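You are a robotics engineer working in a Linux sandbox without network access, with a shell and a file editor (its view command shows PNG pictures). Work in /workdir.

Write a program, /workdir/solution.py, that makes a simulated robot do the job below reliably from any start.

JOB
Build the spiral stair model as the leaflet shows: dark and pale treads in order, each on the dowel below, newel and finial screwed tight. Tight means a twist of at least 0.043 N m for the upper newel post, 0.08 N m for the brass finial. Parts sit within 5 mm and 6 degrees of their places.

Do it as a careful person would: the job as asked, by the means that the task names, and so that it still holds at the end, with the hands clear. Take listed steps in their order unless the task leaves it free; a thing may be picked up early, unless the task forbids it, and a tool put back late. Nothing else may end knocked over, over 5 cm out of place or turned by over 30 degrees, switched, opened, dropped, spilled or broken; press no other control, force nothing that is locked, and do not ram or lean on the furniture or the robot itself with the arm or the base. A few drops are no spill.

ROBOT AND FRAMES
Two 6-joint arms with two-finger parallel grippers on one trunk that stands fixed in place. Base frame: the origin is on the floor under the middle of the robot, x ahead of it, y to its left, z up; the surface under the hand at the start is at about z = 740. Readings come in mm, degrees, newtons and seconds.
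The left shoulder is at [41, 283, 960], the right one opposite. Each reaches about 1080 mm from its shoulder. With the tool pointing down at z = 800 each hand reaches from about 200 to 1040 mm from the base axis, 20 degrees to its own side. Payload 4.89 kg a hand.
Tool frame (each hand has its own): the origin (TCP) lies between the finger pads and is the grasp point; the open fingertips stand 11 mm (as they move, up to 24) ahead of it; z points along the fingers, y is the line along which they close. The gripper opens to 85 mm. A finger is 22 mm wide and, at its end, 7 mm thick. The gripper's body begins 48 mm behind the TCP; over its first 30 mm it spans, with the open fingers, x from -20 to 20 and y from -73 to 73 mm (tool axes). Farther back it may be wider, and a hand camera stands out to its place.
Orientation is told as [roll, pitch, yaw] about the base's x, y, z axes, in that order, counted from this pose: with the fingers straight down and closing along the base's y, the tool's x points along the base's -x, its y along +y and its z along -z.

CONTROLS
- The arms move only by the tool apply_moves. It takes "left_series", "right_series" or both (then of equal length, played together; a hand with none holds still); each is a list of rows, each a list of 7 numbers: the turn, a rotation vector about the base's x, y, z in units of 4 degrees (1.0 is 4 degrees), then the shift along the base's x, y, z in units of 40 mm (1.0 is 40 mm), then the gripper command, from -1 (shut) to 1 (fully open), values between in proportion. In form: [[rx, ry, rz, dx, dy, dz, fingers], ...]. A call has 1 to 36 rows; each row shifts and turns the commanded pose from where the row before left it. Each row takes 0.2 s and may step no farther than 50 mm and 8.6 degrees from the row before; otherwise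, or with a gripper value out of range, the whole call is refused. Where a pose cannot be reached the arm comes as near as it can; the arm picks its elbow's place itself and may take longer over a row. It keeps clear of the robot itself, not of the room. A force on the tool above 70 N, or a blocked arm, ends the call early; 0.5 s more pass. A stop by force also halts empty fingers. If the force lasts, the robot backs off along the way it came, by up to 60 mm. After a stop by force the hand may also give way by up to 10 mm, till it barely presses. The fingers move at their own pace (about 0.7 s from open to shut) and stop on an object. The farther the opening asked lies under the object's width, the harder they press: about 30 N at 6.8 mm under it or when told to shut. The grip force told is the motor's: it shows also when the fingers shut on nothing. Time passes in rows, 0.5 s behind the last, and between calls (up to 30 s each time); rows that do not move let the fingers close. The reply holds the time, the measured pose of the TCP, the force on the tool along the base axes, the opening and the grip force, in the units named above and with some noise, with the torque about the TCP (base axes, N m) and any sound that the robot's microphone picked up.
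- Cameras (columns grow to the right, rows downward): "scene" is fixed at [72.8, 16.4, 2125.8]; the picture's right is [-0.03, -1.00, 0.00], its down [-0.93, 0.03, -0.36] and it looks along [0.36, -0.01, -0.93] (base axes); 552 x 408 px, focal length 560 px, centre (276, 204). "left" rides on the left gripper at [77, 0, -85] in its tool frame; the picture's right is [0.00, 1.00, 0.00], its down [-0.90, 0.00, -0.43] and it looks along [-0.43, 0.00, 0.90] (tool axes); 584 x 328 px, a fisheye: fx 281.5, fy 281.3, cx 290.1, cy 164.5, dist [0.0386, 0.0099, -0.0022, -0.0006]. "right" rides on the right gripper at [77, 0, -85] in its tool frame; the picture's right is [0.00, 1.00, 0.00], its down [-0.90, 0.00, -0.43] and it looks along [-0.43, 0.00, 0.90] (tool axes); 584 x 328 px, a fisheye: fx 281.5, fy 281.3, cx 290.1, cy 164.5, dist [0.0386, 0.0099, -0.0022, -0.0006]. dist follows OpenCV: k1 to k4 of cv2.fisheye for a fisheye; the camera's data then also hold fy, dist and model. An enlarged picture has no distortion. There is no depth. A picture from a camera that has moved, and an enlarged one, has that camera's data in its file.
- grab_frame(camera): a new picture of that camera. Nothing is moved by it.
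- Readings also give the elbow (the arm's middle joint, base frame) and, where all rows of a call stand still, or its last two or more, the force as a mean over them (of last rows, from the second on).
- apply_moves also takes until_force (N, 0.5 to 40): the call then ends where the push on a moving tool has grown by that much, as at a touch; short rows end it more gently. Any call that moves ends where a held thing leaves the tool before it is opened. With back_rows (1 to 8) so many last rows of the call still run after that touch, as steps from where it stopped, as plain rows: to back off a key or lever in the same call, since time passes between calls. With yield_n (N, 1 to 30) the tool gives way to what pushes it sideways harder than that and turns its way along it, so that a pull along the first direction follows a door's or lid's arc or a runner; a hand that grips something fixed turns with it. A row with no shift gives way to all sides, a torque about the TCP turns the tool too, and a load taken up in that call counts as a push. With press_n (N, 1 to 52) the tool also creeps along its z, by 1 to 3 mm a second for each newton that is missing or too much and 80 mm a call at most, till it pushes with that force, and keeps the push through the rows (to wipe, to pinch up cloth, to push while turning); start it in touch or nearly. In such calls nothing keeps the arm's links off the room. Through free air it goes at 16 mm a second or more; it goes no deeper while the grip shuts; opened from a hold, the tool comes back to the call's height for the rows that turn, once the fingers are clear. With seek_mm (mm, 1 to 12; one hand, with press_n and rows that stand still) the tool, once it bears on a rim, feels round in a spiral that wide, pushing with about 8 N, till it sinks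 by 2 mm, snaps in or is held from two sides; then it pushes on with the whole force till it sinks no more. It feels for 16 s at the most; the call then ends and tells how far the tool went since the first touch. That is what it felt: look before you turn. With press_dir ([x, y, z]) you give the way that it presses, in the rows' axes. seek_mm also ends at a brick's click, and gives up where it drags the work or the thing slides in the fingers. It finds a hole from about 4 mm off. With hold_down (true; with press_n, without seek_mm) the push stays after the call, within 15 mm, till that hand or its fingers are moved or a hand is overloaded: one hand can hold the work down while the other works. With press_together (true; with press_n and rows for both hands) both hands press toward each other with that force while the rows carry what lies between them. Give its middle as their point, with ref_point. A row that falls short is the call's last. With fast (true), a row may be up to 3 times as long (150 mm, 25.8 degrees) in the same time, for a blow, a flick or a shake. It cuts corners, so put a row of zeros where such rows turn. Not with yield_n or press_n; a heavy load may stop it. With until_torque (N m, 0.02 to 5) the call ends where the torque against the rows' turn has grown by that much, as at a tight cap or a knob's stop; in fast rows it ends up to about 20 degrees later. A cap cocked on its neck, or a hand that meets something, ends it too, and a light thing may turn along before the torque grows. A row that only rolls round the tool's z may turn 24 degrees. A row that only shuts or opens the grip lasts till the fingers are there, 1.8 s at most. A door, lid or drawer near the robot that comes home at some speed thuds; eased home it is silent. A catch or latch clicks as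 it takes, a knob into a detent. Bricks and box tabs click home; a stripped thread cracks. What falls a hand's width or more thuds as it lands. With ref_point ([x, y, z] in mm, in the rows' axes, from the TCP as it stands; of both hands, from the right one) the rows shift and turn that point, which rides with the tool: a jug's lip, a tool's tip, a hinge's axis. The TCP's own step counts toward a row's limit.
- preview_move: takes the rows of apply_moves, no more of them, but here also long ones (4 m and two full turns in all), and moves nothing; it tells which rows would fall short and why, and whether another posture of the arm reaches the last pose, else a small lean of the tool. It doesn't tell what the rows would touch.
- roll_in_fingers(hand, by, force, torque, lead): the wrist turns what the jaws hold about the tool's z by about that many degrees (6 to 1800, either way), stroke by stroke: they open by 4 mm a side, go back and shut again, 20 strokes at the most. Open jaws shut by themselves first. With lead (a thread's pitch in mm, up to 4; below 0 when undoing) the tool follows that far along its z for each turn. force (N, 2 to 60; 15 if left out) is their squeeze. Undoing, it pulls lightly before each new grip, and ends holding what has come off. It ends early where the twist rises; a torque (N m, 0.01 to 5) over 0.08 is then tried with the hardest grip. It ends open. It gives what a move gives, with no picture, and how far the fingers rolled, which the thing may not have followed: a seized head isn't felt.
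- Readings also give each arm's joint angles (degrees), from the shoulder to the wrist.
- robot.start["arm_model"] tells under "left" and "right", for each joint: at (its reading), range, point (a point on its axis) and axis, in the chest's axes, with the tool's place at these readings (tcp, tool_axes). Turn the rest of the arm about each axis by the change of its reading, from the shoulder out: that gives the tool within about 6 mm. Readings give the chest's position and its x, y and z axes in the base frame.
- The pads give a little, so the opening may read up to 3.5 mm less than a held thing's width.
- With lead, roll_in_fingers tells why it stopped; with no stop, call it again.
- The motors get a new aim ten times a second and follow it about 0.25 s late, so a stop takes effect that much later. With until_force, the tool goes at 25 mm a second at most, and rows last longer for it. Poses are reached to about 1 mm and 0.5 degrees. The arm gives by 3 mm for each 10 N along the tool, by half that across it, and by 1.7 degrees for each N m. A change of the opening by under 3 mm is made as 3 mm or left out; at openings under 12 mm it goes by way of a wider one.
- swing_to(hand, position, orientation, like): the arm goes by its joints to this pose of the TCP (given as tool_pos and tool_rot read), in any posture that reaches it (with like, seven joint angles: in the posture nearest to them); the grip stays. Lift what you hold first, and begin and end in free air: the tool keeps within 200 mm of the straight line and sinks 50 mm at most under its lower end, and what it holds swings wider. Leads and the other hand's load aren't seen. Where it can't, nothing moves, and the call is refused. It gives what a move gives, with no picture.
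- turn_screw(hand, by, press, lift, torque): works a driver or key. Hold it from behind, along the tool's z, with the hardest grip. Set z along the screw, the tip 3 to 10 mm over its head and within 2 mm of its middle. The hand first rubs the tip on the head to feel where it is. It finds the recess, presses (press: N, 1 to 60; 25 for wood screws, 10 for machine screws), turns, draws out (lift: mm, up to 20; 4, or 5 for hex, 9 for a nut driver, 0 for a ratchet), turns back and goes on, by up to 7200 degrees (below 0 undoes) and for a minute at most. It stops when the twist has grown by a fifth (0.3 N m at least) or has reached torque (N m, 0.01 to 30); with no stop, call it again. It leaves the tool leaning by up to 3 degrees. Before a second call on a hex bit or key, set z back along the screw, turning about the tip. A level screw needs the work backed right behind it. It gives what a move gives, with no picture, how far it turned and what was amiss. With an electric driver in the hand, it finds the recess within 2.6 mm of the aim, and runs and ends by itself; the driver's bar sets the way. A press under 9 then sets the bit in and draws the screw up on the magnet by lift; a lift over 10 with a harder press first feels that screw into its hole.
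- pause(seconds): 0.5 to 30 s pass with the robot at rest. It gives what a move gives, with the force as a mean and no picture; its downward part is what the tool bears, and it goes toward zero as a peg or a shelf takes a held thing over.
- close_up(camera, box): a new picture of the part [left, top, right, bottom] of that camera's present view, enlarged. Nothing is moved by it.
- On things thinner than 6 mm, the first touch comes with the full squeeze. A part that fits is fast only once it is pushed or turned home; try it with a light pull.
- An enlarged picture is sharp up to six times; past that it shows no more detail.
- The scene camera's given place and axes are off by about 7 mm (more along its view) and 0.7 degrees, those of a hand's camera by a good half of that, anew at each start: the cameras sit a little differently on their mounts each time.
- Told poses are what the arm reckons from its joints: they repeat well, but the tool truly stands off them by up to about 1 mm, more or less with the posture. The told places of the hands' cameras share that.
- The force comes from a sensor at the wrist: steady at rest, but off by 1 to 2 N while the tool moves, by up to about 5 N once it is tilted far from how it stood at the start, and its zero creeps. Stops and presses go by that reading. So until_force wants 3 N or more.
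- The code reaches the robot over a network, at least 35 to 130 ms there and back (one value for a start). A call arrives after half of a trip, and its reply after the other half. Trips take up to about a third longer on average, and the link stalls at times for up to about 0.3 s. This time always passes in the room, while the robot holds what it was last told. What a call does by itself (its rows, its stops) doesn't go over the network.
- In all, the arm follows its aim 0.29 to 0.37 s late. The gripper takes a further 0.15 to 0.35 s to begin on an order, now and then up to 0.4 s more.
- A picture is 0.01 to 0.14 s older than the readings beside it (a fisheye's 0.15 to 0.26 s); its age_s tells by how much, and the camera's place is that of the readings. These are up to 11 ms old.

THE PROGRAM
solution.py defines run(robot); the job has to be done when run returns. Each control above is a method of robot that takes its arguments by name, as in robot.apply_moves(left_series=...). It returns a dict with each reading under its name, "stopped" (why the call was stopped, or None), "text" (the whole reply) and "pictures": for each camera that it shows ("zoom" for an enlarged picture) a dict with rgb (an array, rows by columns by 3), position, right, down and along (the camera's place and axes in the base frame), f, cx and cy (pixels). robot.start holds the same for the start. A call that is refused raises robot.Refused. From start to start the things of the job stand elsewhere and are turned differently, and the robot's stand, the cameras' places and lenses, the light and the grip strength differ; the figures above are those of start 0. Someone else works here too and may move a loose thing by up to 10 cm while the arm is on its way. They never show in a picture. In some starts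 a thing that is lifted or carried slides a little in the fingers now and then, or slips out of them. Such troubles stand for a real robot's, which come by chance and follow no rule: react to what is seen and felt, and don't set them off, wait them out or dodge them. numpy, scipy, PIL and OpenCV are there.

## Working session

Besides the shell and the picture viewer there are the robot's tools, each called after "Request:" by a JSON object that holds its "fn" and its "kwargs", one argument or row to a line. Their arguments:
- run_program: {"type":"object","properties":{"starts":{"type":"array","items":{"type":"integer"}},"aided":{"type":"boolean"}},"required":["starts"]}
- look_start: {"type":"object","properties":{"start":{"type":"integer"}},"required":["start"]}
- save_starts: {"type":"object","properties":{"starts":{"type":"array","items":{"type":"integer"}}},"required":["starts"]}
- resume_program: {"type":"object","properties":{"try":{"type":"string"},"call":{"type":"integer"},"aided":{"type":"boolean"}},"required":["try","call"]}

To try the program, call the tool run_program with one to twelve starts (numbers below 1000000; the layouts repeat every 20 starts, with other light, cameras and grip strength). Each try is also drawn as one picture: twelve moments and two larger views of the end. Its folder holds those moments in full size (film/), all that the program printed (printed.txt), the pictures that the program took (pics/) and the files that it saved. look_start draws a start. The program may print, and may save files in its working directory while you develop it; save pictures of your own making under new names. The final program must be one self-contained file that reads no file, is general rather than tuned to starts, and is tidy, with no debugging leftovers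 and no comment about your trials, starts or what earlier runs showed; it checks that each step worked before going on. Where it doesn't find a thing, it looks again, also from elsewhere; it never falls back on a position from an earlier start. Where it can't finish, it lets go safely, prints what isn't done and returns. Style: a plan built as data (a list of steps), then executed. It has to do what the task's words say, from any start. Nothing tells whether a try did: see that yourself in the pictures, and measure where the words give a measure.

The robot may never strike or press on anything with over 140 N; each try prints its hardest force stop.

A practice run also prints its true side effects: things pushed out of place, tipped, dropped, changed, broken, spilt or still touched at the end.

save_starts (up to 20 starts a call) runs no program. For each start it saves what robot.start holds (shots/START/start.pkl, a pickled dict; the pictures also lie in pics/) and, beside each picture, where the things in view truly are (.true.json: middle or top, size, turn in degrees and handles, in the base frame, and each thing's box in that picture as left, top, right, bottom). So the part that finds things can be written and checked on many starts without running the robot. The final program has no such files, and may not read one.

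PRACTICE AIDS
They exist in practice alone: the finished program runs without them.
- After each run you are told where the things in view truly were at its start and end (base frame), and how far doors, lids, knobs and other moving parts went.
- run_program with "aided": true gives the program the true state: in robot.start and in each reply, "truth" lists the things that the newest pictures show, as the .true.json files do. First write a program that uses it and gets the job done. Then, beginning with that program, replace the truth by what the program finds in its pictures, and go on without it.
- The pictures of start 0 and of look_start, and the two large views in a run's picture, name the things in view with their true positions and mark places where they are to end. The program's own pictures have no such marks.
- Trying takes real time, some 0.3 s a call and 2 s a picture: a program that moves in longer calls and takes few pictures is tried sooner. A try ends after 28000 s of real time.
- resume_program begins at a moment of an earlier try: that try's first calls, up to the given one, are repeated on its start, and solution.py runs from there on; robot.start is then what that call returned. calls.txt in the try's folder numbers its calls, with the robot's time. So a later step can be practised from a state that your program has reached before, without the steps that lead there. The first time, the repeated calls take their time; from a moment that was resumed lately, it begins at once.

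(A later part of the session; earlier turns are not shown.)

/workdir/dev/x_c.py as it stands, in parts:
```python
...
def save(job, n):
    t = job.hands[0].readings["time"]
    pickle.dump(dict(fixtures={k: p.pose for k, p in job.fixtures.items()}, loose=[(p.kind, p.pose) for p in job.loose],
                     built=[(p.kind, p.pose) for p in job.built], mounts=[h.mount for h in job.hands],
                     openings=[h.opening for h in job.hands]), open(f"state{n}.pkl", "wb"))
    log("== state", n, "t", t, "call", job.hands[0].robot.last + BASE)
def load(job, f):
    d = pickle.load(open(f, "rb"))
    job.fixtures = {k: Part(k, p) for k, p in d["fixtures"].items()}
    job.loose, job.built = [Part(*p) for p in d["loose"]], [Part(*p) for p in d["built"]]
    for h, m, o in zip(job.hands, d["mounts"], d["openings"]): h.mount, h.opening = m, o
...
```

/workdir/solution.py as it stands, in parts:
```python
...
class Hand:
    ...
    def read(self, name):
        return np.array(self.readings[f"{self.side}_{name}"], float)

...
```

View /workdir/runs/033_start192/film.png

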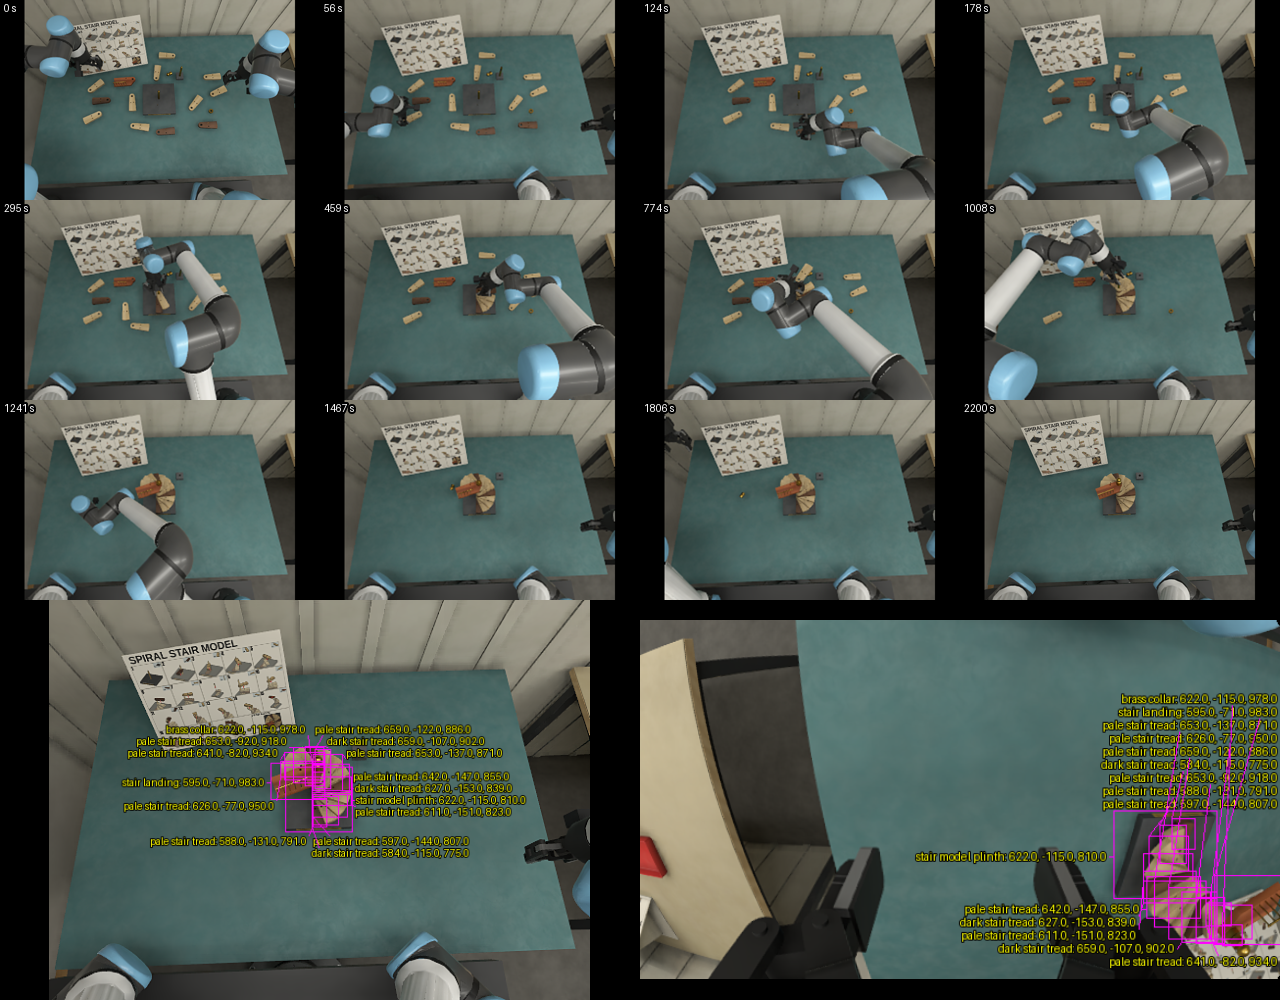

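```bash
cd /workdir; python3 - <<'E'
import re
calls=open('runs/033_start192/calls.txt').read().splitlines()
out=[]
for l in calls[560:]:
    m=re.match(r'\s*(\d+) ([\d.]+) s (\S+)(.*)',l)
    if m and m.group(3)!='apply_moves' or (m and m.group(4)): out.append(f"{m.group(1)}:{m.group(2)}:{m.group(3)[:5]}{m.group(4)[:30]}")
print(' '.join(out))
E
ls runs/033_start192/pics | grep png | awk -F_ '$1>600' | tr '\n' ' '; sed -n 800,1130p solution.py
```

```text
562:1263.2:close 580:1298.1:close 593:1324.0:close 595:1327.0:close 597:1329.9:close 599:1332.7:close 603:1340.9:close 605:1343.8:close 607:1346.8:close 609:1349.5:close 611:1356.7:close 614:1366.2:close 620:1395.4:close 622:1398.4:close 624:1401.3:close 626:1404.1:close 628:1408.0:close 630:1411.2:close 632:1414.1:close 634:1417.3:close 636:1420.1:close 640:1428.2:close 642:1431.2:close 644:1434.2:close 646:1436.9:close 648:1440.8:close 650:1444.0:close 652:1447.0:close 654:1450.2:close 656:1453.0:close 658:1462.8:close 661:1472.4:close 664:1478.4:close 677:1506.6:close 679:1509.6:close 681:1512.6:close 683:1515.3:close 685:1519.2:close 687:1522.4:close 689:1525.3:close 691:1528.5:close 693:1531.3:close 696:1537.3:close 698:1540.3:close 700:1543.2:close 702:1546.0:close 704:1549.8:close 706:1553.0:close 708:1555.9:close 710:1559.0:close 712:1561.9:close 714:1571.4:close 717:1579.7:close 720:1587.1:close 738:1622.4:close 750:1643.7:close 752:1646.7:close 754:1649.6:close 756:1652.4:close 758:1656.2:close 760:1659.4:close 762:1662.3:close 764:1665.5:close 766:1668.3:close 769:1674.5:close 771:1677.5:close 773:1680.4:close 775:1683.2:close 777:1687.1:close 779:1690.2:close 781:1693.2:close 783:1696.4:close 785:1699.2:close 787:1709.7:close 790:1718.2:close 793:1726.6:close 815:1774.7:close 829:1803.5:close 831:1806.5:close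 833:1809.6:close 835:1812.3:close 837:1816.2:close 839:1819.1:close 841:1822.1:close 843:1825.2:close 845:1828.0:close 849:1836.5:close 851:1839.5:close 853:1842.4:close 855:1845.2:close 857:1849.0:close 859:1852.2:close 861:1855.1:close 863:1858.3:close 865:1861.1:close 867:1870.7:close 870:1879.6:close 873:1885.4:close 896:1928.6:close 902:1943.1:close 903:1943.2:close 916:1982.3:roll_ 918:2012.0:roll_ 920:2042.0:roll_ 922:2072.2:roll_ 924:2101.9:roll_ 926:2139.2:roll_ 928:2153.1:roll_ 931:2156.3:close 934:2167.1:close 936:2170.6:close 943:2193.4:close
1001_zoom.png 1008_zoom.png 617_zoom.png 635_zoom.png 649_zoom.png 651_zoom.png 653_zoom.png 655_zoom.png 659_zoom.png 661_zoom.png 663_zoom.png 665_zoom.png 667_zoom.png 670_zoom.png 677_zoom.png 679_zoom.png 681_zoom.png 683_zoom.png 685_zoom.png 687_zoom.png 689_zoom.png 691_zoom.png 693_zoom.png 697_zoom.png 699_zoom.png 701_zoom.png 703_zoom.png 705_zoom.png 707_zoom.png 709_zoom.png 711_zoom.png 713_zoom.png 715_zoom.png 719_zoom.png 722_zoom.png 735_zoom.png 737_zoom.png 739_zoom.png 741_zoom.png 743_zoom.png 745_zoom.png 747_zoom.png 749_zoom.png 751_zoom.png 754_zoom.png 756_zoom.png 758_zoom.png 761_zoom.png 763_zoom.png 765_zoom.png 767_zoom.png 769_zoom.png 771_zoom.png 773_zoom.png 776_zoom.png 779_zoom.png 797_zoom.png 810_zoom.png 812_zoom.png 814_zoom.png 816_zoom.png 818_zoom.png 820_zoom.png 822_zoom.png 824_zoom.png 826_zoom.png 829_zoom.png 831_zoom.png 833_zoom.png 835_zoom.png 837_zoom.png 839_zoom.png 841_zoom.png 843_zoom.png 845_zoom.png 847_zoom.png 851_zoom.png 854_zoom.png 876_zoom.png 890_zoom.png 893_zoom.png 895_zoom.png 897_zoom.png 899_zoom.png 901_zoom.png 903_zoom.png 905_zoom.png 907_zoom.png 911_zoom.png 913_zoom.png 915_zoom.png 917_zoom.png 919_zoom.png 921_zoom.png 923_zoom.png 925_zoom.png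 927_zoom.png 929_zoom.png 932_zoom.png 935_zoom.png 959_zoom.png 965_zoom.png 966_zoom.png 996_zoom.png 999_zoom.png 

class Chart:
    """A map of the table: for each material, the share of the views that show it at each place."""

    def __init__(self, views, z):
        self.z = z
        places = np.stack(np.broadcast_arrays(CHART_X[:, None], CHART_Y, z), -1)
        votes, count = {}, 0
        for view in views:
            seen = view.shows(places)
            count = count + seen
            for name, there in materials(view.sample(view.project(places), tints(view))).items():
                votes[name] = votes.get(name, 0) + (there & seen)
        self.unseen = count == 0
        self.share = {name: np.float32(v / np.maximum(count, 1)) for name, v in votes.items()}

    @staticmethod
    def cells(points):
        return (np.asarray(points)[..., :2] - [CHART_X[0], CHART_Y[0]]) / CELL

    def on_table(self, xy):
        """Whether this place lies well within the table's rim."""
        green = cv2.morphologyEx(np.uint8(self.share["table"] > 0.7), cv2.MORPH_OPEN, np.ones((9, 9), np.uint8))
        place = tuple(self.cells(xy)[::-1])
        return green.any() and cv2.pointPolygonTest(cv2.convexHull(cv2.findNonZero(green)), place, True) * CELL > 25

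    def search(self, field, outline, yaws, least, most, around=None):
        """Poses at which the outline lies on the field, with none of it (or with `around`) next to the outline."""
        middle = (outline.max(0) + outline.min(0)) / 2
        half = int(np.linalg.norm(outline - middle, axis=1).max() / CELL) + 9
        scores = []
        for yaw in yaws:
            inside = np.zeros((2 * half + 1,) * 2, np.uint8)
            corners = carry(level((0, 0, 0), yaw), outline - middle)[:, 1::-1] / CELL + half
            cv2.fillPoly(inside, [np.int32(np.round(corners))], 1)
            distance = cv2.distanceTransform(1 - inside, cv2.DIST_L2, 3) * CELL
            ring = (distance > 5) & (distance < 13)
            score = cv2.filter2D(field, -1, np.float32(inside / inside.sum() - (around is None) * ring / ring.sum()))
            scores.append(score if around is None else score * cv2.filter2D(around, -1, np.float32(ring / ring.sum())))
        best, which, found = np.max(scores, axis=0), np.argmax(scores, axis=0), []
        while len(found) < most and best.max() > least:
            i, j = np.unravel_index(best.argmax(), best.shape)
            found.append(level((CHART_X[i], CHART_Y[j], self.z), yaws[which[i, j]]) @ frame(-middle))
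            taken = self.cells(carry(found[-1], outline))[:, ::-1]
            cv2.polylines(best, [np.int32(taken)], True, 0, 12)
            cv2.fillPoly(best, [np.int32(taken)], 0)
        return found

    def blobs(self, name, smallest, largest):
        """Middle and long direction of each patch of that material with an area between these (square mm)."""
        mask = cv2.morphologyEx(np.uint8(self.share[name] > 0.45), cv2.MORPH_CLOSE, np.ones((3, 3), np.uint8))
        count, labels = cv2.connectedComponents(mask)
        for label in range(1, count):
            i, j = np.nonzero(labels == label)
            if smallest < len(i) * CELL ** 2 < largest:
                xy = np.c_[CHART_X[i], CHART_Y[j]]
                long = np.linalg.eigh(np.cov(xy.T))[1][:, 1]
                yield xy.mean(0), float(np.degrees(np.arctan2(long[1], long[0])))


def best_views(views, points, count=2):
    """The views that show these points whole and most nearly from above."""
    def merit(view):
        return view.shows(points).mean() + 0.3 * unit(view.pose[:3, 3] - points.mean(0))[2]
    ranked = sorted(views, key=merit, reverse=True)
    return ranked[:1] + [view for view in ranked[1:count] if view.shows(points).all()]


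def slack_of(part):
    """How far a part that is at rest may be from its supposed pose, in its own axes."""
    if part.astray():
        return 3, 3, 3, 2, 2, 2
    if not part.upright():
        return 0.1, 9, 9, 25, 0.05 if part.kind == "post" else 1, 0.01
    return {"post": (3, 3, 0.7, 1, 1, 0.01), "finial": FLAT[:5] + (0.01,), "collar": FLAT[:5] + (0.01,)}.get(part.kind, FLAT)


def enough(kind):
    """The share of a part's edges that a close look has to confirm; the finial mirrors what is round it."""
    return 0.28 if kind == "finial" else 0.45


def best_fit(views, guesses, reaches=(8, 6, 4, 2, 1)):
    """Of several guesses at a part at rest, the one that the pictures confirm best, and that share."""
    fits = [fit_model(views, MODELS[part.kind], part.pose, slack_of(part), reaches) for part in guesses]
    best = int(np.argmax([share for _, share in fits]))
    return Part(guesses[best].kind, fits[best][0]), fits[best][1]


def shade_of(view, pose):
    """Whether the tread at this pose is dark or pale."""
    spots = carry(pose, grid([12, 20, 28, 60, 70, 80], [-8, 0, 8], [0]))
    spots = spots[view.shows(spots) | (np.arange(len(spots)) < 3)]
    red, blue, light = np.median(view.sample(view.project(spots), tints(view)), axis=0)
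    return "pale" if light - 3 * (red + blue) > -0.68 else "dark"


def blueness(view, pose, points):
    return float(np.median(view.sample(view.project(carry(pose, points)), tints(view))[:, 1]))


def lacks_dowel(view, pose):
    """Whether the place of this tread's dowel is in view and shows no brass, as on an underside."""
    dowel, wood = DOWEL + rod(1.0, 2, 4), grid([15, 25, 60, 70], [-6, 0, 6], [0])
    contrast = blueness(view, pose, wood) - blueness(view, pose, dowel)
    return view.shows(carry(pose, dowel)).all() and contrast < 0.42


def end_for_end(part):
    about = frame(part.middle())
    return Part(part.kind, about @ level((0, 0, 0), 180) @ inv(about) @ part.pose)


def fit_brass(view, middle, yaw, floor, long):
    """Fit the collar, the finial or, if it may be so long, the lying post to a patch of brass."""
    reaches = (7, 5, 3, 2, 1, 0.6)
    part, share = best_fit([view], [resting("collar", middle, yaw, STANDING, floor)], reaches)
    if share > 0.6:
        return part, share
    ways = [("finial", 0, STANDING)] + list(product(["finial"] + long * ["post"], (0, 180), [LYING]))
    part, share = best_fit([view], [resting(kind, middle, yaw + end, way, floor) for kind, end, way in ways], reaches)
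    if part.kind != "post":
        return part, share
    beside_stud = grid([0], [-4.5, 4.5], np.linspace(4, STUD - 2, 5))
    return best_fit([view], [max((part, end_for_end(part)), key=lambda way: blueness(view, way.pose, beside_stud))], reaches)


def find_flat_parts(views):
    """The treads and the landing, where they lie flat on the table."""
    chart, found = Chart(views, TABLE + 9), []
    for kind, material, most in (("pale", "tread", 18), ("landing", "cherry", 3)):
        for pose in chart.search(chart.share[material], OUTLINES[kind], np.arange(0, 360, 7.5), 0.4, most):
            guess = Part(kind, at_height(pose, TABLE + THICK))
            if chart.on_table(guess.middle()[:2]):
                seen = best_views(views, carry(guess.pose, OUTLINES[kind]), 1)
                part, share = best_fit(seen, [guess, end_for_end(guess)])
                if share > 0.6:
                    found.append(Part(shade_of(seen[0], part.pose), part.pose) if kind == "pale" else part)
    return found


def find_standing_post(views, stand):
    """The post, if it stands on the table or, which takes less proof, in its stand."""
    field = cv2.GaussianBlur(np.mean([Chart(views, TABLE + z).share["brass"] for z in (35, 60, 85, 105)], axis=0), (0, 0), 1.5)
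    i, j = np.unravel_index(field.argmax(), field.shape)
    post = resting("post", (CHART_X[i], CHART_Y[j]), 0, floor=TABLE + 3)
    housed = stand and np.linalg.norm((post.pose - stand.pose)[:2, 3]) < 15
    return [post] if field.max() > (0.45 if housed else 0.65) else []


def find_unknown(views, material):
    """Things of this material on the table or the plinth; a close look has to tell what they are and how they lie."""
    chart = Chart(views, TABLE + 14)
    return [Part(material, level([*xy, TABLE], yaw)) for xy, yaw in chart.blobs(material, *AREAS[material]) if chart.on_table(xy)]


def find_fixtures(views):
    """The plinth (its yaw is known only up to a quarter turn), the post's stand and the leaflet."""
    top, floor, found = Chart(views, PLINTH_TOP), Chart(views, TABLE), []
    grey, footprint = (chart.share["grey"] + 0.7 * chart.share["brass"] for chart in (top, floor))

    def best_place(field, outline, step, least):
        poses = top.search(field, outline, np.arange(0, 90, step), least, 3, top.share["table"])
        return [pose for pose in poses if top.on_table(pose[:2, 3])][:1]

    for pose in best_place(grey + 0.7 * top.share["wood"], PLINTH, 5.0, 0.3):
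        found.append(best_fit(best_views(views, carry(pose, PLINTH)), [Part("plinth", pose)])[0])
    for pose in best_place((grey + footprint) / 2, STAND, 10.0, 0.45):
        guesses = [Part("stand", shifted(at_height(pose, STAND_TOP), by)) for by in polar(4.0, np.arange(0, 360, 90))]
        found.append(best_fit(best_views(views, carry(pose, STAND)), guesses, (5, 3, 2, 1))[0])
    ahead = np.roll(floor.share["table"], int(14 / CELL), axis=0)
    strip = np.array([[0, -1, 0], [8, -1, 0], [8, 1, 0], [0, 1, 0]]) * [1, LEAFLET_WIDTH / 2, 1]
    found += [Part("leaflet", pose) for pose in floor.search(floor.share["paper"] * ahead, strip, np.arange(-40, 41, 2.0), 0.2, 1)]
    return found


def fit_near(views, part, reach, slack, model=None):
    """Fit a part near its supposed pose; if that fails, from guesses round it."""
    reaches = (reach, 0.7 * reach, 0.4 * reach, 1.2, 0.7, 0.5)
    best = (part, 0.0)
    for shift in [np.zeros(3)] + list(polar(1.4 * reach, np.arange(0, 360, 60))):
        pose, share = fit_model(views, model or MODELS[part.kind], shifted(part.pose, shift), slack, reaches)
        best = max(best, (Part(part.kind, pose), share), key=lambda fit: fit[1])
        if share > 0.75:
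            break
    return best


def fit_mount(fits, pose, start):
    """The camera's correction and the part's, six numbers each, that agree with all views; and the typical miss."""
    slack = np.array([5, 5, 5, 0.6, 0.6, 0.6, 20, 20, 0.7, 0.2, 0.2, 10])

    def errors(x):
        return np.concatenate([misses(view, matches, pose @ nudge(x[6:]), view.told @ nudge(x[:6])) for view, matches in fits])

    rough = least_squares(lambda x: np.r_[errors(x), x / slack], start).x
    best = least_squares(lambda x: np.r_[errors(x) / np.sqrt(1 + errors(x) ** 2 / 0.3), x / slack], rough).x
    return best, float(np.percentile(np.abs(errors(best)), 75))


def fit_stray(views, kind, xy, floor, known):
    """Fit a tread or landing that lies any way up near this place, on the floor or on other things, and is none of the known."""
    chart, fits = Chart([views[0].without(part.body() for part in known)], floor + 20), []
    field = np.where(chart.unseen, np.float32(0.3), chart.share["wood"])
    wall = np.array([[-16, -9, 0], [92, -9, 0], [92, 9, 0], [-16, 9, 0]])
    for outline, rolls in ((OUTLINES[kind], (0, 180)), (wall, (90, -90))):
        for place in chart.search(field, outline, np.arange(0, 180 if rolls[0] else 360, 5.0), 0.25, 2):
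            middle = carry(place, (outline.max(0) + outline.min(0)) / 2)
            for roll, end, (rise, pitch) in product(rolls, (0, 180), ((0, 0), (0, 13), (0, -13), (18, 0))):
                if np.linalg.norm(middle[:2] - xy) < 60:
                    guess = resting(kind, middle, yaw_of(place) + end, turn("y", pitch) @ turn("x", roll), floor + rise)
                    pose, share = fit_model(views, SOLIDS[kind], guess.pose, (9, 9, 9, 15, 10, 10), (8, 6, 4, 2, 1))
                    fits.append((Part(kind, pose), share))
    fresh = [fit for fit in fits if all(np.linalg.norm(fit[0].middle() - part.middle()) > 10 for part in known)]
    return max(fresh, key=lambda fit: fit[1], default=(None, 0.0))


def fit_in_hand(view, part, hand_pose):
    """Fit a held part. The pads leave it free to slide along them and to pitch, but hardly anything else."""
    heading = part.pose if part.kind in OUTLINES else part.pose @ level((0, 0, 0), yaw_of(inv(part.pose) @ hand_pose))
    pads = hand_pose @ frame((0, 0, 12))
    best, slack = (part, 0.0), (1.5, 1, 0.7, 0.15, 1.0, 3 if part.kind in OUTLINES else 0.01)
    for pitch in (0, 8, -8, 16, -16, 28, -28, 42, -42):
        guess = Part(part.kind, pads @ frame(axes=turn("y", pitch)) @ inv(pads) @ heading)
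        best = max(best, fit_near([view], guess, 3, np.add(slack, [0, 0, 0, 0, 3 * bool(pitch), 0])), key=lambda fit: fit[1])
        if best[1] > 0.6:
            break
    return Part(part.kind, best[0].pose @ inv(heading) @ part.pose), best[1]


def fit_newel(view, pose, stud):
    """Find the newel by the four rims on its top. Returns the shift from this pose, and how well they show."""
    shifts = grid(np.arange(-5, 5, 0.12), np.arange(-5, 5, 0.12), [0])
    light = np.log(cv2.GaussianBlur(view.rgb, (0, 0), 0.12 * view.scale(pose[:3, 3])) + 15)
    score = -0.003 * np.sum(shifts ** 2, axis=1)
    for radius, z in ((6.0, -1.0), (5.2, 0), (3.0, stud - 1.2), (2.0, stud)):
        rims = [carry(pose, polar(radius + by, np.arange(0, 360, 10), z)) for by in (-0.2, 0.2)]
        inner, outer = (view.sample(view.project(shifts[:, None] + rim), light) for rim in rims)
        score += np.mean(np.tanh(np.linalg.norm(inner - outer, axis=2) / 0.25), axis=1) / 4
    return shifts[score.argmax()], float(score.max())


def newel_top(pose, shoulder):
    """The body of what stands of the newel above this pose."""
    return carry(at_height(pose, shoulder), np.r_[rod(6.5, min(pose[2, 3] - shoulder, 0), 0), rod(3.5, 0, LOWER_STUD)])


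def fit_on_newel(view, guesses, shoulder):
    """Of several guesses at a part on the newel, the one that the picture confirms best, and that share."""
    kind, fits = guesses[0].kind, []
    model = Turned(POST_PROFILE, (-50, STUD)) if kind == "post" else MODELS[kind]
    slack = (0.7, 0.7, 3, 0.4, DROOP[kind], 4) if kind in OUTLINES else (0.7, 0.7, 3, 0.3, 0.3, 0.01)
    for guess in guesses:
        covers = [newel_top(guess.pose, shoulder)] if isinstance(model, Faces) and guess.pose[2, 3] < shoulder + LOWER_STUD else []
        fits.append(fit_model([view.without(covers + handrails([guess]))], model, guess.pose, slack))
    pose, share = max(fits, key=lambda fit: fit[1])
    return Part(kind, pose), share


def off_seat(part, seat):
    """How far a part is from its seat, in mm or degrees, apart from its droop."""
    pose = inv(seat) @ part.pose
    return max(np.linalg.norm(pose[:3, 3]), abs(yaw_of(pose)), tilt_of(pose) - DROOP.get(part.kind, 0))


# ---------------------------------------------------------------- the table, and moving about over it

LOOKOUT = 1110.0
SURVEY = [(450, 400, 15), (740, 400, 8), (700, 120, 5), (450, 120, 15)]
SURVEY_AGAIN = [(360, 560, 15), (680, 560, 15), (780, 280, -8), (620, 0, -8), (360, 100, 15)]
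CALIBRATION = [(0, 0, 190, 0), (0, 0, 310, 110), (0, 0, 310, -110), (90, 0, 190, 0), (-90, 0, 190, 0), (0, 25, 190, 0)]
HOVER = 45.0
CROSSING = TABLE + 110.0
MARGIN = 18.0
UPWARD = list(grid([0], [0], [0, 30, 60, 90, 120, 160, 200, 250, 300]))
SIDEWARD = list(polar(110.0, np.arange(0, 360, 45), np.array([[0], [80], [160], [260]])).reshape(-1, 3))


class Cell:
    """The two hands and what is known of the things round them.

    The plinth's frame has its x along the first tread. The play of the dowels lets the top step turn from its place
    by twist; built parts are kept in the plinth's frame turned by that much.
    feared holds places where a lost part may be, doubted those where a part was not found as it should be.
    """

    def __init__(self, robot):
        readings = dict(robot.start)
        self.hands = [Hand(robot, side, readings) for side in ("left", "right")]
        self.fixtures, self.loose, self.built, self.feared, self.doubted = {}, [], [], [], []
        self.twist = 0.0

    @property
    def plinth(self):
        return self.fixtures["plinth"]

    @property
    def footing(self):
        return self.plinth.pose @ level((0, 0, 0), self.twist)

    def stair(self):
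        return [Part(part.kind, self.footing @ part.pose) for part in self.built]

    def top_step(self):
        return [part for part in self.stair() if part.kind in OUTLINES][-1]

    def has(self, kind):
        return any(part.kind == kind for part in self.built)

    def shoulder(self):
        return UPPER_SHOULDER if self.has("post") else LOWER_SHOULDER

    def tip(self):
        return self.shoulder() + (STUD if self.has("post") else LOWER_STUD)

    def missing(self, kinds):
        """How many parts of these kinds are neither built in nor known to lie about."""
        return sum(kind in kinds for _, kind in PLAN) - sum(part.kind in kinds for part in self.built + self.loose)

    def model_bodies(self):
        """The bodies of the newel and of what is built on it."""
        return [carry(self.plinth.pose, rod(10, 0, self.tip() - PLINTH_TOP))] + [part.body() for part in self.stair()]

    def obstacles(self, but=None):
        parts = list(self.fixtures.values()) + self.loose + self.stair() + self.feared
        return np.concatenate([[[0, 0, -1e3]]] + [part.body() for part in parts if part is not but])

    # ---- travel

    def room(self, hand, pose, points):
```

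```bash
cd /workdir; python3 - <<'E'
import glob,re,json
from PIL import Image, ImageDraw
import numpy as np
calls=open('runs/033_start192/calls.txt').read().splitlines()
cu=[l.split() for l in calls if 'close_up' in l]
z=sorted(glob.glob('runs/033_start192/pics/*_zoom.png'),key=lambda p:int(p.split('/')[-1].split('_')[0]))
print(len(cu),len(z))
m={int(c[0]):(c[1],p) for c,p in zip(cu[::-1],z[::-1])}
sel=[c for c in sorted(m) if 540<=c<=580]+[611,614,658,661,664,714,717,720,738,787,790,793,815,867,870,873,896,902,931]
M=Image.new('RGB',(1560,260*((len(sel)+5)//6)))
for i,c in enumerate(sel):
    t,p=m[c]
    j=json.load(open(p.replace('.png','.json')))
    im=Image.open(p).convert('RGB').resize((260,260))
    ImageDraw.Draw(im).text((5,5),f"{c} {t}s",fill=(255,255,255))
    pos=np.array(j['position']);al=np.array(j['along']); hit=pos+al*(752-pos[2])/al[2]
    print(c,t,np.round(pos),np.round(al,2),np.round(hit))
    M.paste(im,((i%6)*260,(i//6)*260))
M.save('dev/f192.png')
print('\n'.join(calls[540:595]))
E
```

```text
208 208
543 1209.2 [ 756. -122.  897.] [ 0.17 -0.38 -0.91] [ 783. -182.  752.]
562 1263.2 [557. 221. 918.] [-0.56  0.   -0.83] [444. 221. 752.]
580 1298.1 [432. 221. 898.] [ 0.43 -0.   -0.9 ] [502. 221. 752.]
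611 1356.7 [ 569.  -53. 1211.] [ 0.06  0.   -1.  ] [599. -52. 752.]
614 1366.2 [689.  48. 949.] [ 0.07  0.   -1.  ] [702.  48. 752.]
658 1462.8 [ 571.  -52. 1210.] [ 0.06  0.   -1.  ] [598. -52. 752.]
661 1472.4 [690.  47. 949.] [ 0.06 -0.   -1.  ] [702.  47. 752.]
664 1478.4 [593.  88. 853.] [ 0.76 -0.28 -0.59] [722.  39. 752.]
714 1571.4 [ 571.  -52. 1210.] [ 0.06 -0.   -1.  ] [600. -52. 752.]
717 1579.7 [477. 262. 949.] [ 0.06 -0.   -1.  ] [489. 262. 752.]
720 1587.1 [478. 308. 920.] [ 0.13 -0.53 -0.84] [504. 202. 752.]
738 1622.4 [432. 221. 898.] [ 0.43 -0.   -0.9 ] [502. 221. 752.]
787 1709.7 [ 570.  -53. 1210.] [ 0.06  0.   -1.  ] [597. -53. 752.]
790 1718.2 [489. 196. 950.] [ 0.06 -0.   -1.  ] [502. 196. 752.]
793 1726.6 [477. 153. 920.] [ 0.29  0.46 -0.84] [534. 246. 752.]
815 1774.7 [431. 221. 899.] [ 0.43 -0.   -0.9 ] [501. 221. 752.]
867 1870.7 [ 571.  -52. 1211.] [ 0.06 -0.   -1.  ] [598. -53. 752.]
870 1879.6 [645. 226. 948.] [ 0.06  0.   -1.  ] [658. 226. 752.]
873 1885.4 [698. 201. 920.] [-0.46  0.29 -0.84] [605. 260. 752.]
896 1928.6 [432. 221. 898.] [ 0.43  0.   -0.9 ] [502. 221. 752.]
902 1943.1 [ 580. -114. 1133.] [ 0.43  0.   -0.9 ] [ 760. -112.  752.]
931 2156.3 [ 673.  -57. 1148.] [-0.3  -0.32 -0.9 ] [ 543. -196.  752.]
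541 1207.0 s apply_moves
542 1209.1 s apply_moves
543 1209.2 s close_up
544 1211.9 s apply_moves
545 1214.0 s apply_moves
546 1216.0 s apply_moves
547 1218.3 s apply_moves
548 1229.1 s apply_moves
549 1232.8 s apply_moves
550 1234.2 s apply_moves
551 1236.5 s apply_moves
552 1238.4 s apply_moves
553 1240.7 s apply_moves
554 1242.2 s apply_moves
555 1243.5 s apply_moves
556 1244.6 s apply_moves
557 1246.3 s apply_moves
558 1248.2 s apply_moves
559 1250.0 s apply_moves
560 1258.4 s apply_moves
561 1263.1 s apply_moves
562 1263.2 s close_up
563 1266.2 s apply_moves
564 1268.3 s apply_moves
565 1270.0 s apply_moves
566 1272.3 s apply_moves
567 1277.1 s apply_moves
568 1278.4 s apply_moves
569 1280.7 s apply_moves
570 1282.6 s apply_moves
571 1284.2 s apply_moves
572 1286.5 s apply_moves
573 1287.7 s apply_moves
574 1289.0 s apply_moves
575 1290.1 s apply_moves
576 1291.8 s apply_moves
577 1293.7 s apply_moves
578 1295.0 s apply_moves
579 1298.0 s apply_moves
580 1298.1 s close_up
581 1300.8 s apply_moves
582 1302.9 s apply_moves
583 1304.7 s apply_moves
584 1307.0 s apply_moves
585 1310.4 s apply_moves
586 1311.7 s apply_moves
587 1313.0 s apply_moves
588 1314.7 s apply_moves
589 1316.6 s apply_moves
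590 1318.0 s apply_moves
591 1321.6 s apply_moves
592 1324.0 s apply_moves
593 1324.0 s close_up
594 1326.9 s apply_moves
595 1327.0 s close_up
```

View /workdir/dev/f192.png

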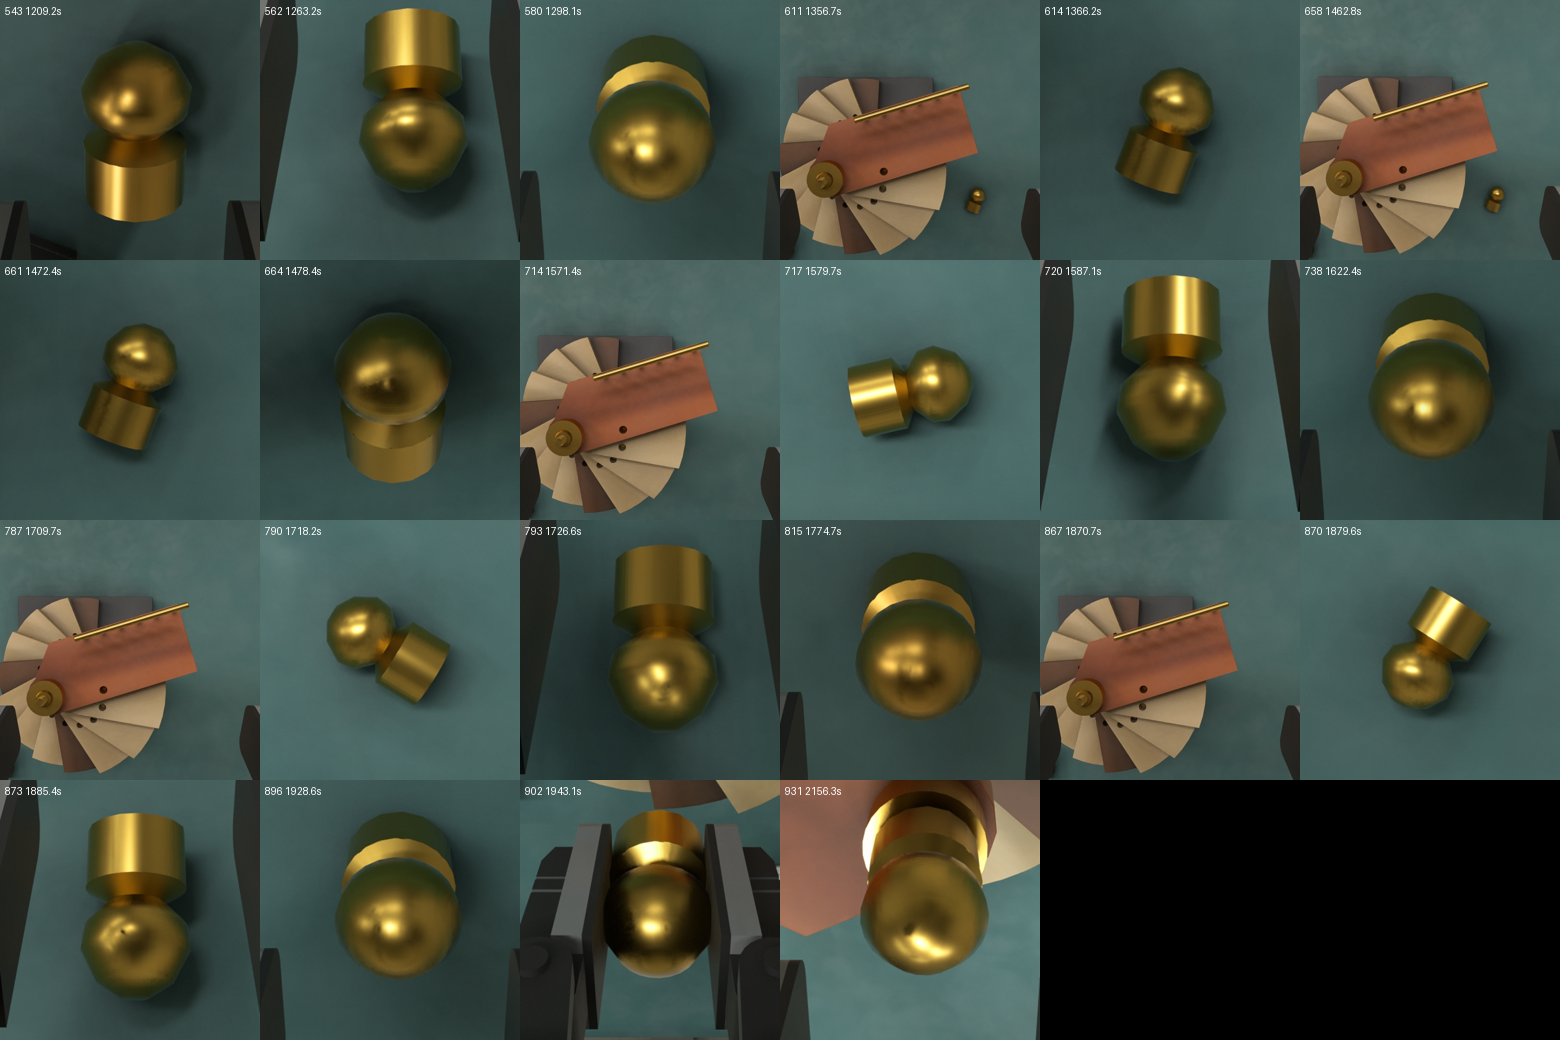

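```bash
cd /workdir; sed -n 420,785p solution.py
```

```text
STANDING, LYING = np.eye(3), turn("y", 90)


def resting(kind, middle, yaw, attitude=STANDING, floor=TABLE):
    """A part that touches the floor in this attitude, with its middle over that place."""
    body = BODIES[kind] @ attitude.T
    low, high = body.min(0), body.max(0)
    return Part(kind, level([*middle[:2], floor], yaw) @ frame(-np.r_[(low + high)[:2] / 2, low[2]], attitude))


class Grip:
    """A way to hold a part: the tool's pose in the part's frame, and the attitude in which the part is put down.

    The lowest edge of the fingertips is level with `at`, which is given in the frame `within` whose z points up.
    """

    def __init__(self, at, width, yaw, lean=0.0, within=np.eye(4), attitude=STANDING):
        pose = tool((0, 0, 0), yaw, lean)
        lift = [0, 0, 11 * abs(np.sin(np.radians(lean)))]
        self.pose = within @ shifted(pose, np.add(at, lift) - carry(pose, (0, 0, fingertip(width))))
        self.width, self.opening, self.attitude = width, width + 11, attitude


ROUND_YAWS = (0, 45, -45, 90, -90, 135, -135, 180)
DIAMETER = {"collar": 26.0, "post": 12.0, "finial": 2 * FINIAL_RADIUS}


def grips_from_above(part, finial_height, leans):
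    height = {"collar": 2.5 - COLLAR_HEIGHT, "post": -44, "finial": finial_height}[part.kind]
    return [Grip((0, 0, height), DIAMETER[part.kind], yaw - yaw_of(part.pose), lean) for lean in leans for yaw in ROUND_YAWS]


def fitting_grips(part):
    """The grips with which a part can go on the newel, the best first.

    A tread is held by its hub, or it would jam like a drawer; the tool leans outward to clear the newel.
    """
    if not part.upright():
        return []
    if part.kind in SHADES:
        ways = (-9, 0, (32, 15, 48, 0)), (0, 180, (30, 15, 44))
        return [Grip((x, 0, 3 - THICK), 32.5, yaw, lean) for x, yaw, leans in ways for lean in leans]
    if part.kind == "landing":
        return [Grip((12, 11, -11), 54.0, yaw, lean) for yaw in (0, 180) for lean in (0, 12, -12, 22, -22)]
    return grips_from_above(part, 5, (0, 15) if part.kind == "collar" else (0,))


def moving_grips(part):
    """The grips with which a part can be moved on the table, stood up, or tipped so that it falls the right way up."""
    leans, up = (0, 15, -15, 30, -30), part.pose[2, :3]
    if part.kind in DIAMETER:
        if part.upright():
            return grips_from_above(part, 3, leans)
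        width, foot = DIAMETER[part.kind], -74 if part.kind == "post" else 0
        ways = [(13, 180, -30), (11, 0, 60)] + [(x, yaw, lean) for x in (13, 20, 5) for lean in (0, 25) for yaw in (180, 0)]
        grips = [Grip((foot + x, 0, 2.2 - width / 2), width, yaw, lean, frame(axes=LYING.T)) for x, yaw, lean in ways]
        by_its_ends = product((0, 25, 45), (90, -90)) if part.kind == "finial" else []
        return grips + [Grip((17.6, 0, 2.2 - width / 2), 35.3, yaw, lean, frame(axes=LYING.T)) for lean, yaw in by_its_ends]
    if abs(up[1]) > 0.7:
        side = np.sign(up[1])
        within = frame((0, 0, -THICK / 2), turn("x", -90 * side))
        return [Grip((x, 0, -2), THICK, yaw, lean, within, turn("x", 48 * side))
                for lean in leans[:3] for x in ((62, 20) if part.kind in SHADES else (20,)) for yaw in (0, 180)]
    y, width = (0, 33.0) if part.kind in SHADES else (11, 54.0)
    if up[2] < 0:
        within = frame((0, 0, -THICK), turn("x", 180))
        ways = (60, 60), (45, 62), (30, 64)
        return [Grip((12, -y, 5 - THICK), width, 180, lean, within, turn("y", pitch)) for lean, pitch in ways]
    if part.kind == "landing":
        return [Grip((x, y, -11), width, yaw, lean) for x in (23, 95) for lean in leans[:3] for yaw in (0, 180)]
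    grips = [Grip((x, y, z - THICK), width + 0.1 * x, yaw, lean)
             for z, x, lean, yaw in product((2.5, 7), (40, 10, 75), leans, (0, 180))]
    return grips + [Grip(DOWEL + [0, aside, 1.0], 5.0, yaw) for aside, yaws in ((-5, (90, -90)), (0, (0, 180))) for yaw in yaws]


def straddling_grips(kind):
    """Places for the open fingers astride the far end of a step."""
    at, width = ((75, 0, 5 - THICK), 41.0) if kind in SHADES else ((95, 11, 5 - THICK), 54.0)
    return [Grip(at, width, yaw, lean) for lean in (0, 15, -15, 30, -30) for yaw in (0, 180)]


# ---------------------------------------------------------------- arms

class Trouble(Exception):
    """A step did not go as it should."""


CAMERA_AT = np.array([77.0, 0.0, -85.0])
CAMERA_LOOKS = unit([-0.4305, 0.0, 0.9026])
REAL_JOINTS = [0, 1, 3, 4, 5, 6]
WRIST_LIMIT = 173.5
SHOULDER = (41.0, 283.0)


def fingertip(gap):
    """How far the fingertips stand ahead of the TCP."""
    return float(np.interp(gap, [0, 20, 40, 56, 70, 85], [24.3, 24.3, 22.7, 19.9, 16.2, 11.0]))


def gripper_boxes(gap):
    """Boxes round the gripper in the tool frame, as (low, high) corners; each has a twin at -y."""
    y, tip = gap / 2, fingertip(gap)
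    return np.array([[(-11, y, tip - 40), (11, y + 7, tip)], [(-9, y + 7, tip - 42), (9, y + 14, tip - 6)],
                     [(-18, y, tip - 64), (18, y + 33, tip - 41)], [(-20, 0, -100), (20, 70, -48)],
                     [(-38, 0, -150), (38, 38, -96)], [(-53, 0, -124), (-30, 16, -81)], [(38, 0, -120), (62, 8, -96)],
                     [(61, 0, -120), (99, 14, -80)]], float)


def gripper_corners(boxes):
    """The eight corners of each box and of its twin."""
    corners = np.where(grid([0, 1], [0, 1], [0, 1]), boxes[:, None, 1], boxes[:, None, 0])
    return np.r_[corners, corners * [1, -1, 1]]


def box_distance(points, boxes):
    outside = np.maximum(boxes[:, 0] - points[:, None], points[:, None] - boxes[:, 1])
    return float(np.linalg.norm(np.maximum(outside, 0), axis=2).min(initial=1e3))


class Arm:
    """The joint chain of one arm, in the posture with the elbow up and the wrist outward."""

    def __init__(self, model, chest):
        self.rest = np.array(model["at"], float)[REAL_JOINTS]
        self.limits = np.array(model["range"], float)[REAL_JOINTS]
        self.points = np.array(model["point"], float)[REAL_JOINTS] + chest
        self.axes = unit(np.array(model["axis"], float)[REAL_JOINTS])
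        self.tool = frame(np.array(model["tcp"]) + chest, Rotation.from_matrix(np.array(model["tool_axes"]).T).as_matrix())
        self.chest, self.solved = chest, {}

    def forward(self, joints):
        """The tool's pose, and a point and the direction of each joint's axis."""
        turns = Rotation.from_rotvec(self.axes * (joints - self.rest)[:, None], degrees=True).as_matrix()
        pose, points, axes = np.eye(4), [], []
        for point, axis, r in zip(self.points, self.axes, turns):
            points.append(carry(pose, point))
            axes.append(pose[:3, :3] @ axis)
            pose = pose @ frame(point - r @ point, r)
        return pose @ self.tool, np.array(points), np.array(axes)

    def solve(self, goal):
        """Joint angles for a tool pose, or None. The last joint's limit is left to the caller."""
        key = np.round(goal, 3).tobytes()
        if key not in self.solved:
            self.solved[key] = self.search(goal)
        return self.solved[key]

    def search(self, goal):
        joints = self.rest.copy()
        for _ in range(25):
            pose, points, axes = self.forward(joints)
            spin = Rotation.from_matrix(goal[:3, :3] @ pose[:3, :3].T)
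            twist = spin.as_quat(canonical=True)
            twist = 2 * np.arctan2(twist[:3] @ axes[5], twist[3])
            swing = (spin * Rotation.from_rotvec(-twist * axes[5])).as_rotvec()
            joints[5] = wrap(joints[5] + np.degrees(twist))
            error = np.r_[goal[:3, 3] - pose[:3, 3], 200 * swing]
            if np.linalg.norm(error) < 0.5:
                within = (joints > self.limits[:, 0] + 3) & (joints < self.limits[:, 1] - 3)
                return joints if within[:5].all() and joints[2] > 12 and 20 < joints[4] < 160 and self.off_trunk(points[3:5]) else None
            jacobian = np.r_[np.cross(axes, pose[:3, 3] - points).T, 200 * axes.T]
            step = np.degrees(np.linalg.solve(jacobian.T @ jacobian + 100 * np.eye(6), jacobian.T @ error))
            joints += step * min(1.0, 25 / (np.abs(step).max() + 1e-9))
            joints[2] = max(joints[2], 4.0)
        return None

    def off_trunk(self, points):
        """Whether these points of the wrist keep away from the line between the shoulders."""
        ahead, aside = SHOULDER
        nearest = self.chest + [(ahead, y, 0) for y in np.clip(points[:, 1], -aside, aside)]
        return np.linalg.norm(points - nearest, axis=1).min() > 225

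    def reaches(self, goal, margin=0.0):
        joints = self.solve(goal)
        return joints is not None and abs(joints[5]) <= WRIST_LIMIT - margin

    def links(self, joints):
        """Capsules round the wrist and the forearm: (end, end, radius)."""
        pose, points, _ = self.forward(joints)
        elbow, forearm_end, wrist = points[2:5]
        head = carry(pose, (0, 0, -242))
        return [(carry(pose, (0, 0, -150)), carry(pose, (0, 0, -265)), 42), (head, wrist + 25 * unit(wrist - head), 43),
                (wrist, forearm_end + 25 * unit(forearm_end - wrist), 45), (forearm_end, elbow, 50)]


class Hand:
    """One arm with its gripper and camera. While it holds a part, held is that part and hold its pose in the tool frame."""

    def __init__(self, robot, side, readings):
        self.robot, self.side, self.readings = robot, side, readings
        self.sign = 1.0 if side == "left" else -1.0
        self.arm = Arm(robot.start["arm_model"][side], np.array(robot.start["chest position"], float))
        self.lens = View(robot.start["pictures"][side])
        self.camera = inv(self.pose) @ self.lens.told
        self.mount = np.eye(4)
        self.opening = 85.0
        self.held = self.hold = None

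    def read(self, name):
        return np.array(self.readings[f"{self.side}_{name}"], float)

    @property
    def pose(self):
        return frame(self.read("tool_pos"), turn("xyz", self.read("tool_rot")) @ DOWN)

    @property
    def gap(self):
        return float(self.read("finger_gap"))

    @property
    def height(self):
        """The z of the held part's underside."""
        return (self.pose @ self.hold)[2, 3] - DEPTH[self.held.kind]

    def clearance(self, pose, points, gap):
        """The least room that gripper and arm leave to the points and the table; negative where the pose is out of reach."""
        joints = self.arm.solve(pose)
        if joints is None:
            return -1.0
        boxes, local = gripper_boxes(gap), carry(inv(pose), points)
        local[:, 1] = np.abs(local[:, 1])
        room = [box_distance(local[np.abs(local).max(axis=1) < 190], boxes)]
        room.append(carry(pose, gripper_corners(boxes))[..., 2].min() - TABLE + 1.5)
        for a, b, radius in self.arm.links(joints):
            along = np.clip((points - a) @ (b - a) / ((b - a) @ (b - a)), 0, 1)
            room.append(np.linalg.norm(points - a - along[:, None] * (b - a), axis=1).min() - radius - 8)
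            room.append(min(a[2], b[2]) - radius - 8 - TABLE)
        return min(room)

    def play(self, poses, **options):
        """Send the tool through the poses, one a row. Returns why it stopped early, or None."""
        rows = []
        for before, pose in zip([self.pose] + poses, poses):
            spin = Rotation.from_matrix(pose[:3, :3] @ before[:3, :3].T).as_rotvec(degrees=True)
            shift = pose[:3, 3] - before[:3, 3]
            rows.append([float(x) for x in (*spin / 4, *shift / 40, self.opening / 42.5 - 1)])
        for first in range(0, len(rows), 36):
            self.readings.update(self.robot.apply_moves(**{f"{self.side}_series": rows[first:first + 36]}, **options))
            if self.readings["stopped"]:
                return self.readings["stopped"]
        return None

    def line(self, start, goal, step=40.0):
        """Poses along a straight line; the tool turns the way round that the last joint allows."""
        shift = goal[:3, 3] - start[:3, 3]
        a, b = self.arm.solve(start), self.arm.solve(goal)
        far = a is not None and b is not None and (np.linalg.norm(shift[:2]) > 30 or abs(b[5] - a[5]) > 10)
        roll = self.sign * (a[5] - b[5]) if far else 0.0
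        rest = Rotation.from_matrix(goal[:3, :3] @ turn("z", -roll) @ start[:3, :3].T).as_rotvec(degrees=True)
        turning = np.linalg.norm(rest + roll * start[:3, 2]) + 0.3 * np.linalg.norm(rest)
        count = int(np.ceil(max(np.linalg.norm(shift) / step, turning / 7.0, 1)))
        poses = []
        for s in np.arange(1, count + 1) / count:
            axes = Rotation.from_rotvec(s * rest, degrees=True).as_matrix() @ start[:3, :3] @ turn("z", s * roll)
            pose = frame(start[:3, 3] + s * shift, axes)
            joints = self.arm.solve(pose) if far and s < 1 else None
            if joints is not None:
                wanted = a[5] + s * (b[5] - a[5])
                wrist = wanted + wrap(joints[5] - wanted)
                pose = pose @ level((0, 0, 0), self.sign * (wrist - np.clip(wrist, -WRIST_LIMIT, WRIST_LIMIT)))
            poses.append(pose)
        return poses

    def path(self, goals, step=40.0):
        poses = [self.pose]
        for goal in goals:
            if max(difference(poses[-1], goal)) > 0.01:
                poses += self.line(poses[-1], goal, step) + [goal]
        return poses[1:]

    def move(self, *goals, step=40.0, rest=1, **options):
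        poses = [self.pose]
        for pose in self.path(goals, step):
            if difference(poses[-1], pose)[1] > 8.4:
                poses += self.line(poses[-1], pose)[:-1]
            poses.append(pose)
        return self.play(poses[1:] + [poses[-1]] * rest, **options)

    def settle(self, goal, within=0.5):
        """Take out what the joints fall short."""
        for _ in range(2):
            if max(difference(self.pose, goal)) < within:
                break
            spin = Rotation.from_matrix(self.pose[:3, :3].T @ goal[:3, :3]).as_rotvec(degrees=True)
            self.move(self.pose @ nudge(0.6 * np.r_[(inv(self.pose) @ goal)[:3, 3], spin]), step=10, rest=0)

    def feel(self):
        """The force on the tool at rest."""
        self.play([self.pose] * 3)
        return self.read("mean force")

    def check_hold(self):
        if self.gap < 2.5:
            raise Trouble(f"the {self.held.kind} part slipped out")

    def sink(self, z, zero, step, limit):
        """Lower the held part's underside to z, giving way to side forces. False if something bears it up before."""
        side, stalls = np.zeros(3), 0
        for _ in range(20):
            before = self.height
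            if before < z + 0.6 or stalls == 3:
                break
            stopped = self.move(shifted(self.pose, side - [0, 0, min(before - z, 5 * step)]), step=step, rest=2, until_force=limit)
            force = (self.feel() if stopped else self.read("mean force")) - zero
            self.check_hold()
            side = np.clip(force * [0.1, 0.1, 0], -0.6, 0.6)
            stalls += bool(stopped) and self.height > before - 1
            if force[2] > 0.7 * limit or (stopped and force[2] > 1.5):
                self.move(shifted(self.pose, side + [0, 0, max(force[2] - 2, 0) / 4]), rest=0)
                return False
        return self.height < z + 2

    def seek(self):
        """Feel round for the stud on whose rim the held part bears."""
        self.play([self.pose] * 2, press_n=4, seek_mm=4)
        self.feel()
        self.check_hold()

    def jaws(self, opening):
        self.opening = float(np.clip(opening, 0, 85))
        self.play([self.pose] * 3)

    def roll(self, **options):
        self.readings.update(self.robot.roll_in_fingers(hand=self.side, **options))
        self.opening = self.gap
        return self.readings["stopped"]

    def without_fingers(self, view, pose, gap):
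        return view.without(carry(pose, gripper_corners(np.maximum(gripper_boxes(gap)[:4], [-99, -99, -62]))))

    def would_see(self, pose, gap, points, covers):
        """Whether the camera, with the tool at this pose, would see these points past the fingers and these bodies."""
        view = self.lens.without([])
        view.pose = pose @ self.camera
        return self.without_fingers(view, pose, gap).without(covers).shows(points).all()

    def enlarge(self, box):
        reply = self.robot.close_up(camera=self.side, box=[int(round(x)) for x in box])
        return self.without_fingers(View(reply["pictures"]["zoom"], self.mount), self.pose, self.gap)

    def zoom(self, points, margin=1.15):
        """An enlarged picture that holds these points."""
        pixels = self.lens.project(points, self.pose @ self.camera @ self.mount)
        middle = (pixels.max(0) + pixels.min(0)) / 2
        half = np.clip(margin * np.ptp(pixels, axis=0).max() / 2, 35, self.lens.size[1] / 2)
        middle = np.clip(middle, half, self.lens.size - half)
        return self.enlarge(np.r_[middle - half, middle + half])


def looking_at(point, distance, yaw, lean=0.0):
    """The tool pose that has the point in the middle of the hand's picture."""
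    pose = tool((0, 0, 0), yaw, lean)
    return shifted(pose, np.asarray(point) - carry(pose, CAMERA_AT + distance * CAMERA_LOOKS))


# ---------------------------------------------------------------- finding things on the table

CELL = 2.0
CHART_X, CHART_Y = np.arange(150, 1200, CELL), np.arange(-750, 750, CELL)
FLAT = (9, 9, 0.3, 0.1, 0.1, 12)
AREAS = {"brass": (250, 2500), "wood": (500, 12000)}


def tints(view):
    """Redness, blueness and brightness of each pixel, as logarithms counted from the table's green."""
```

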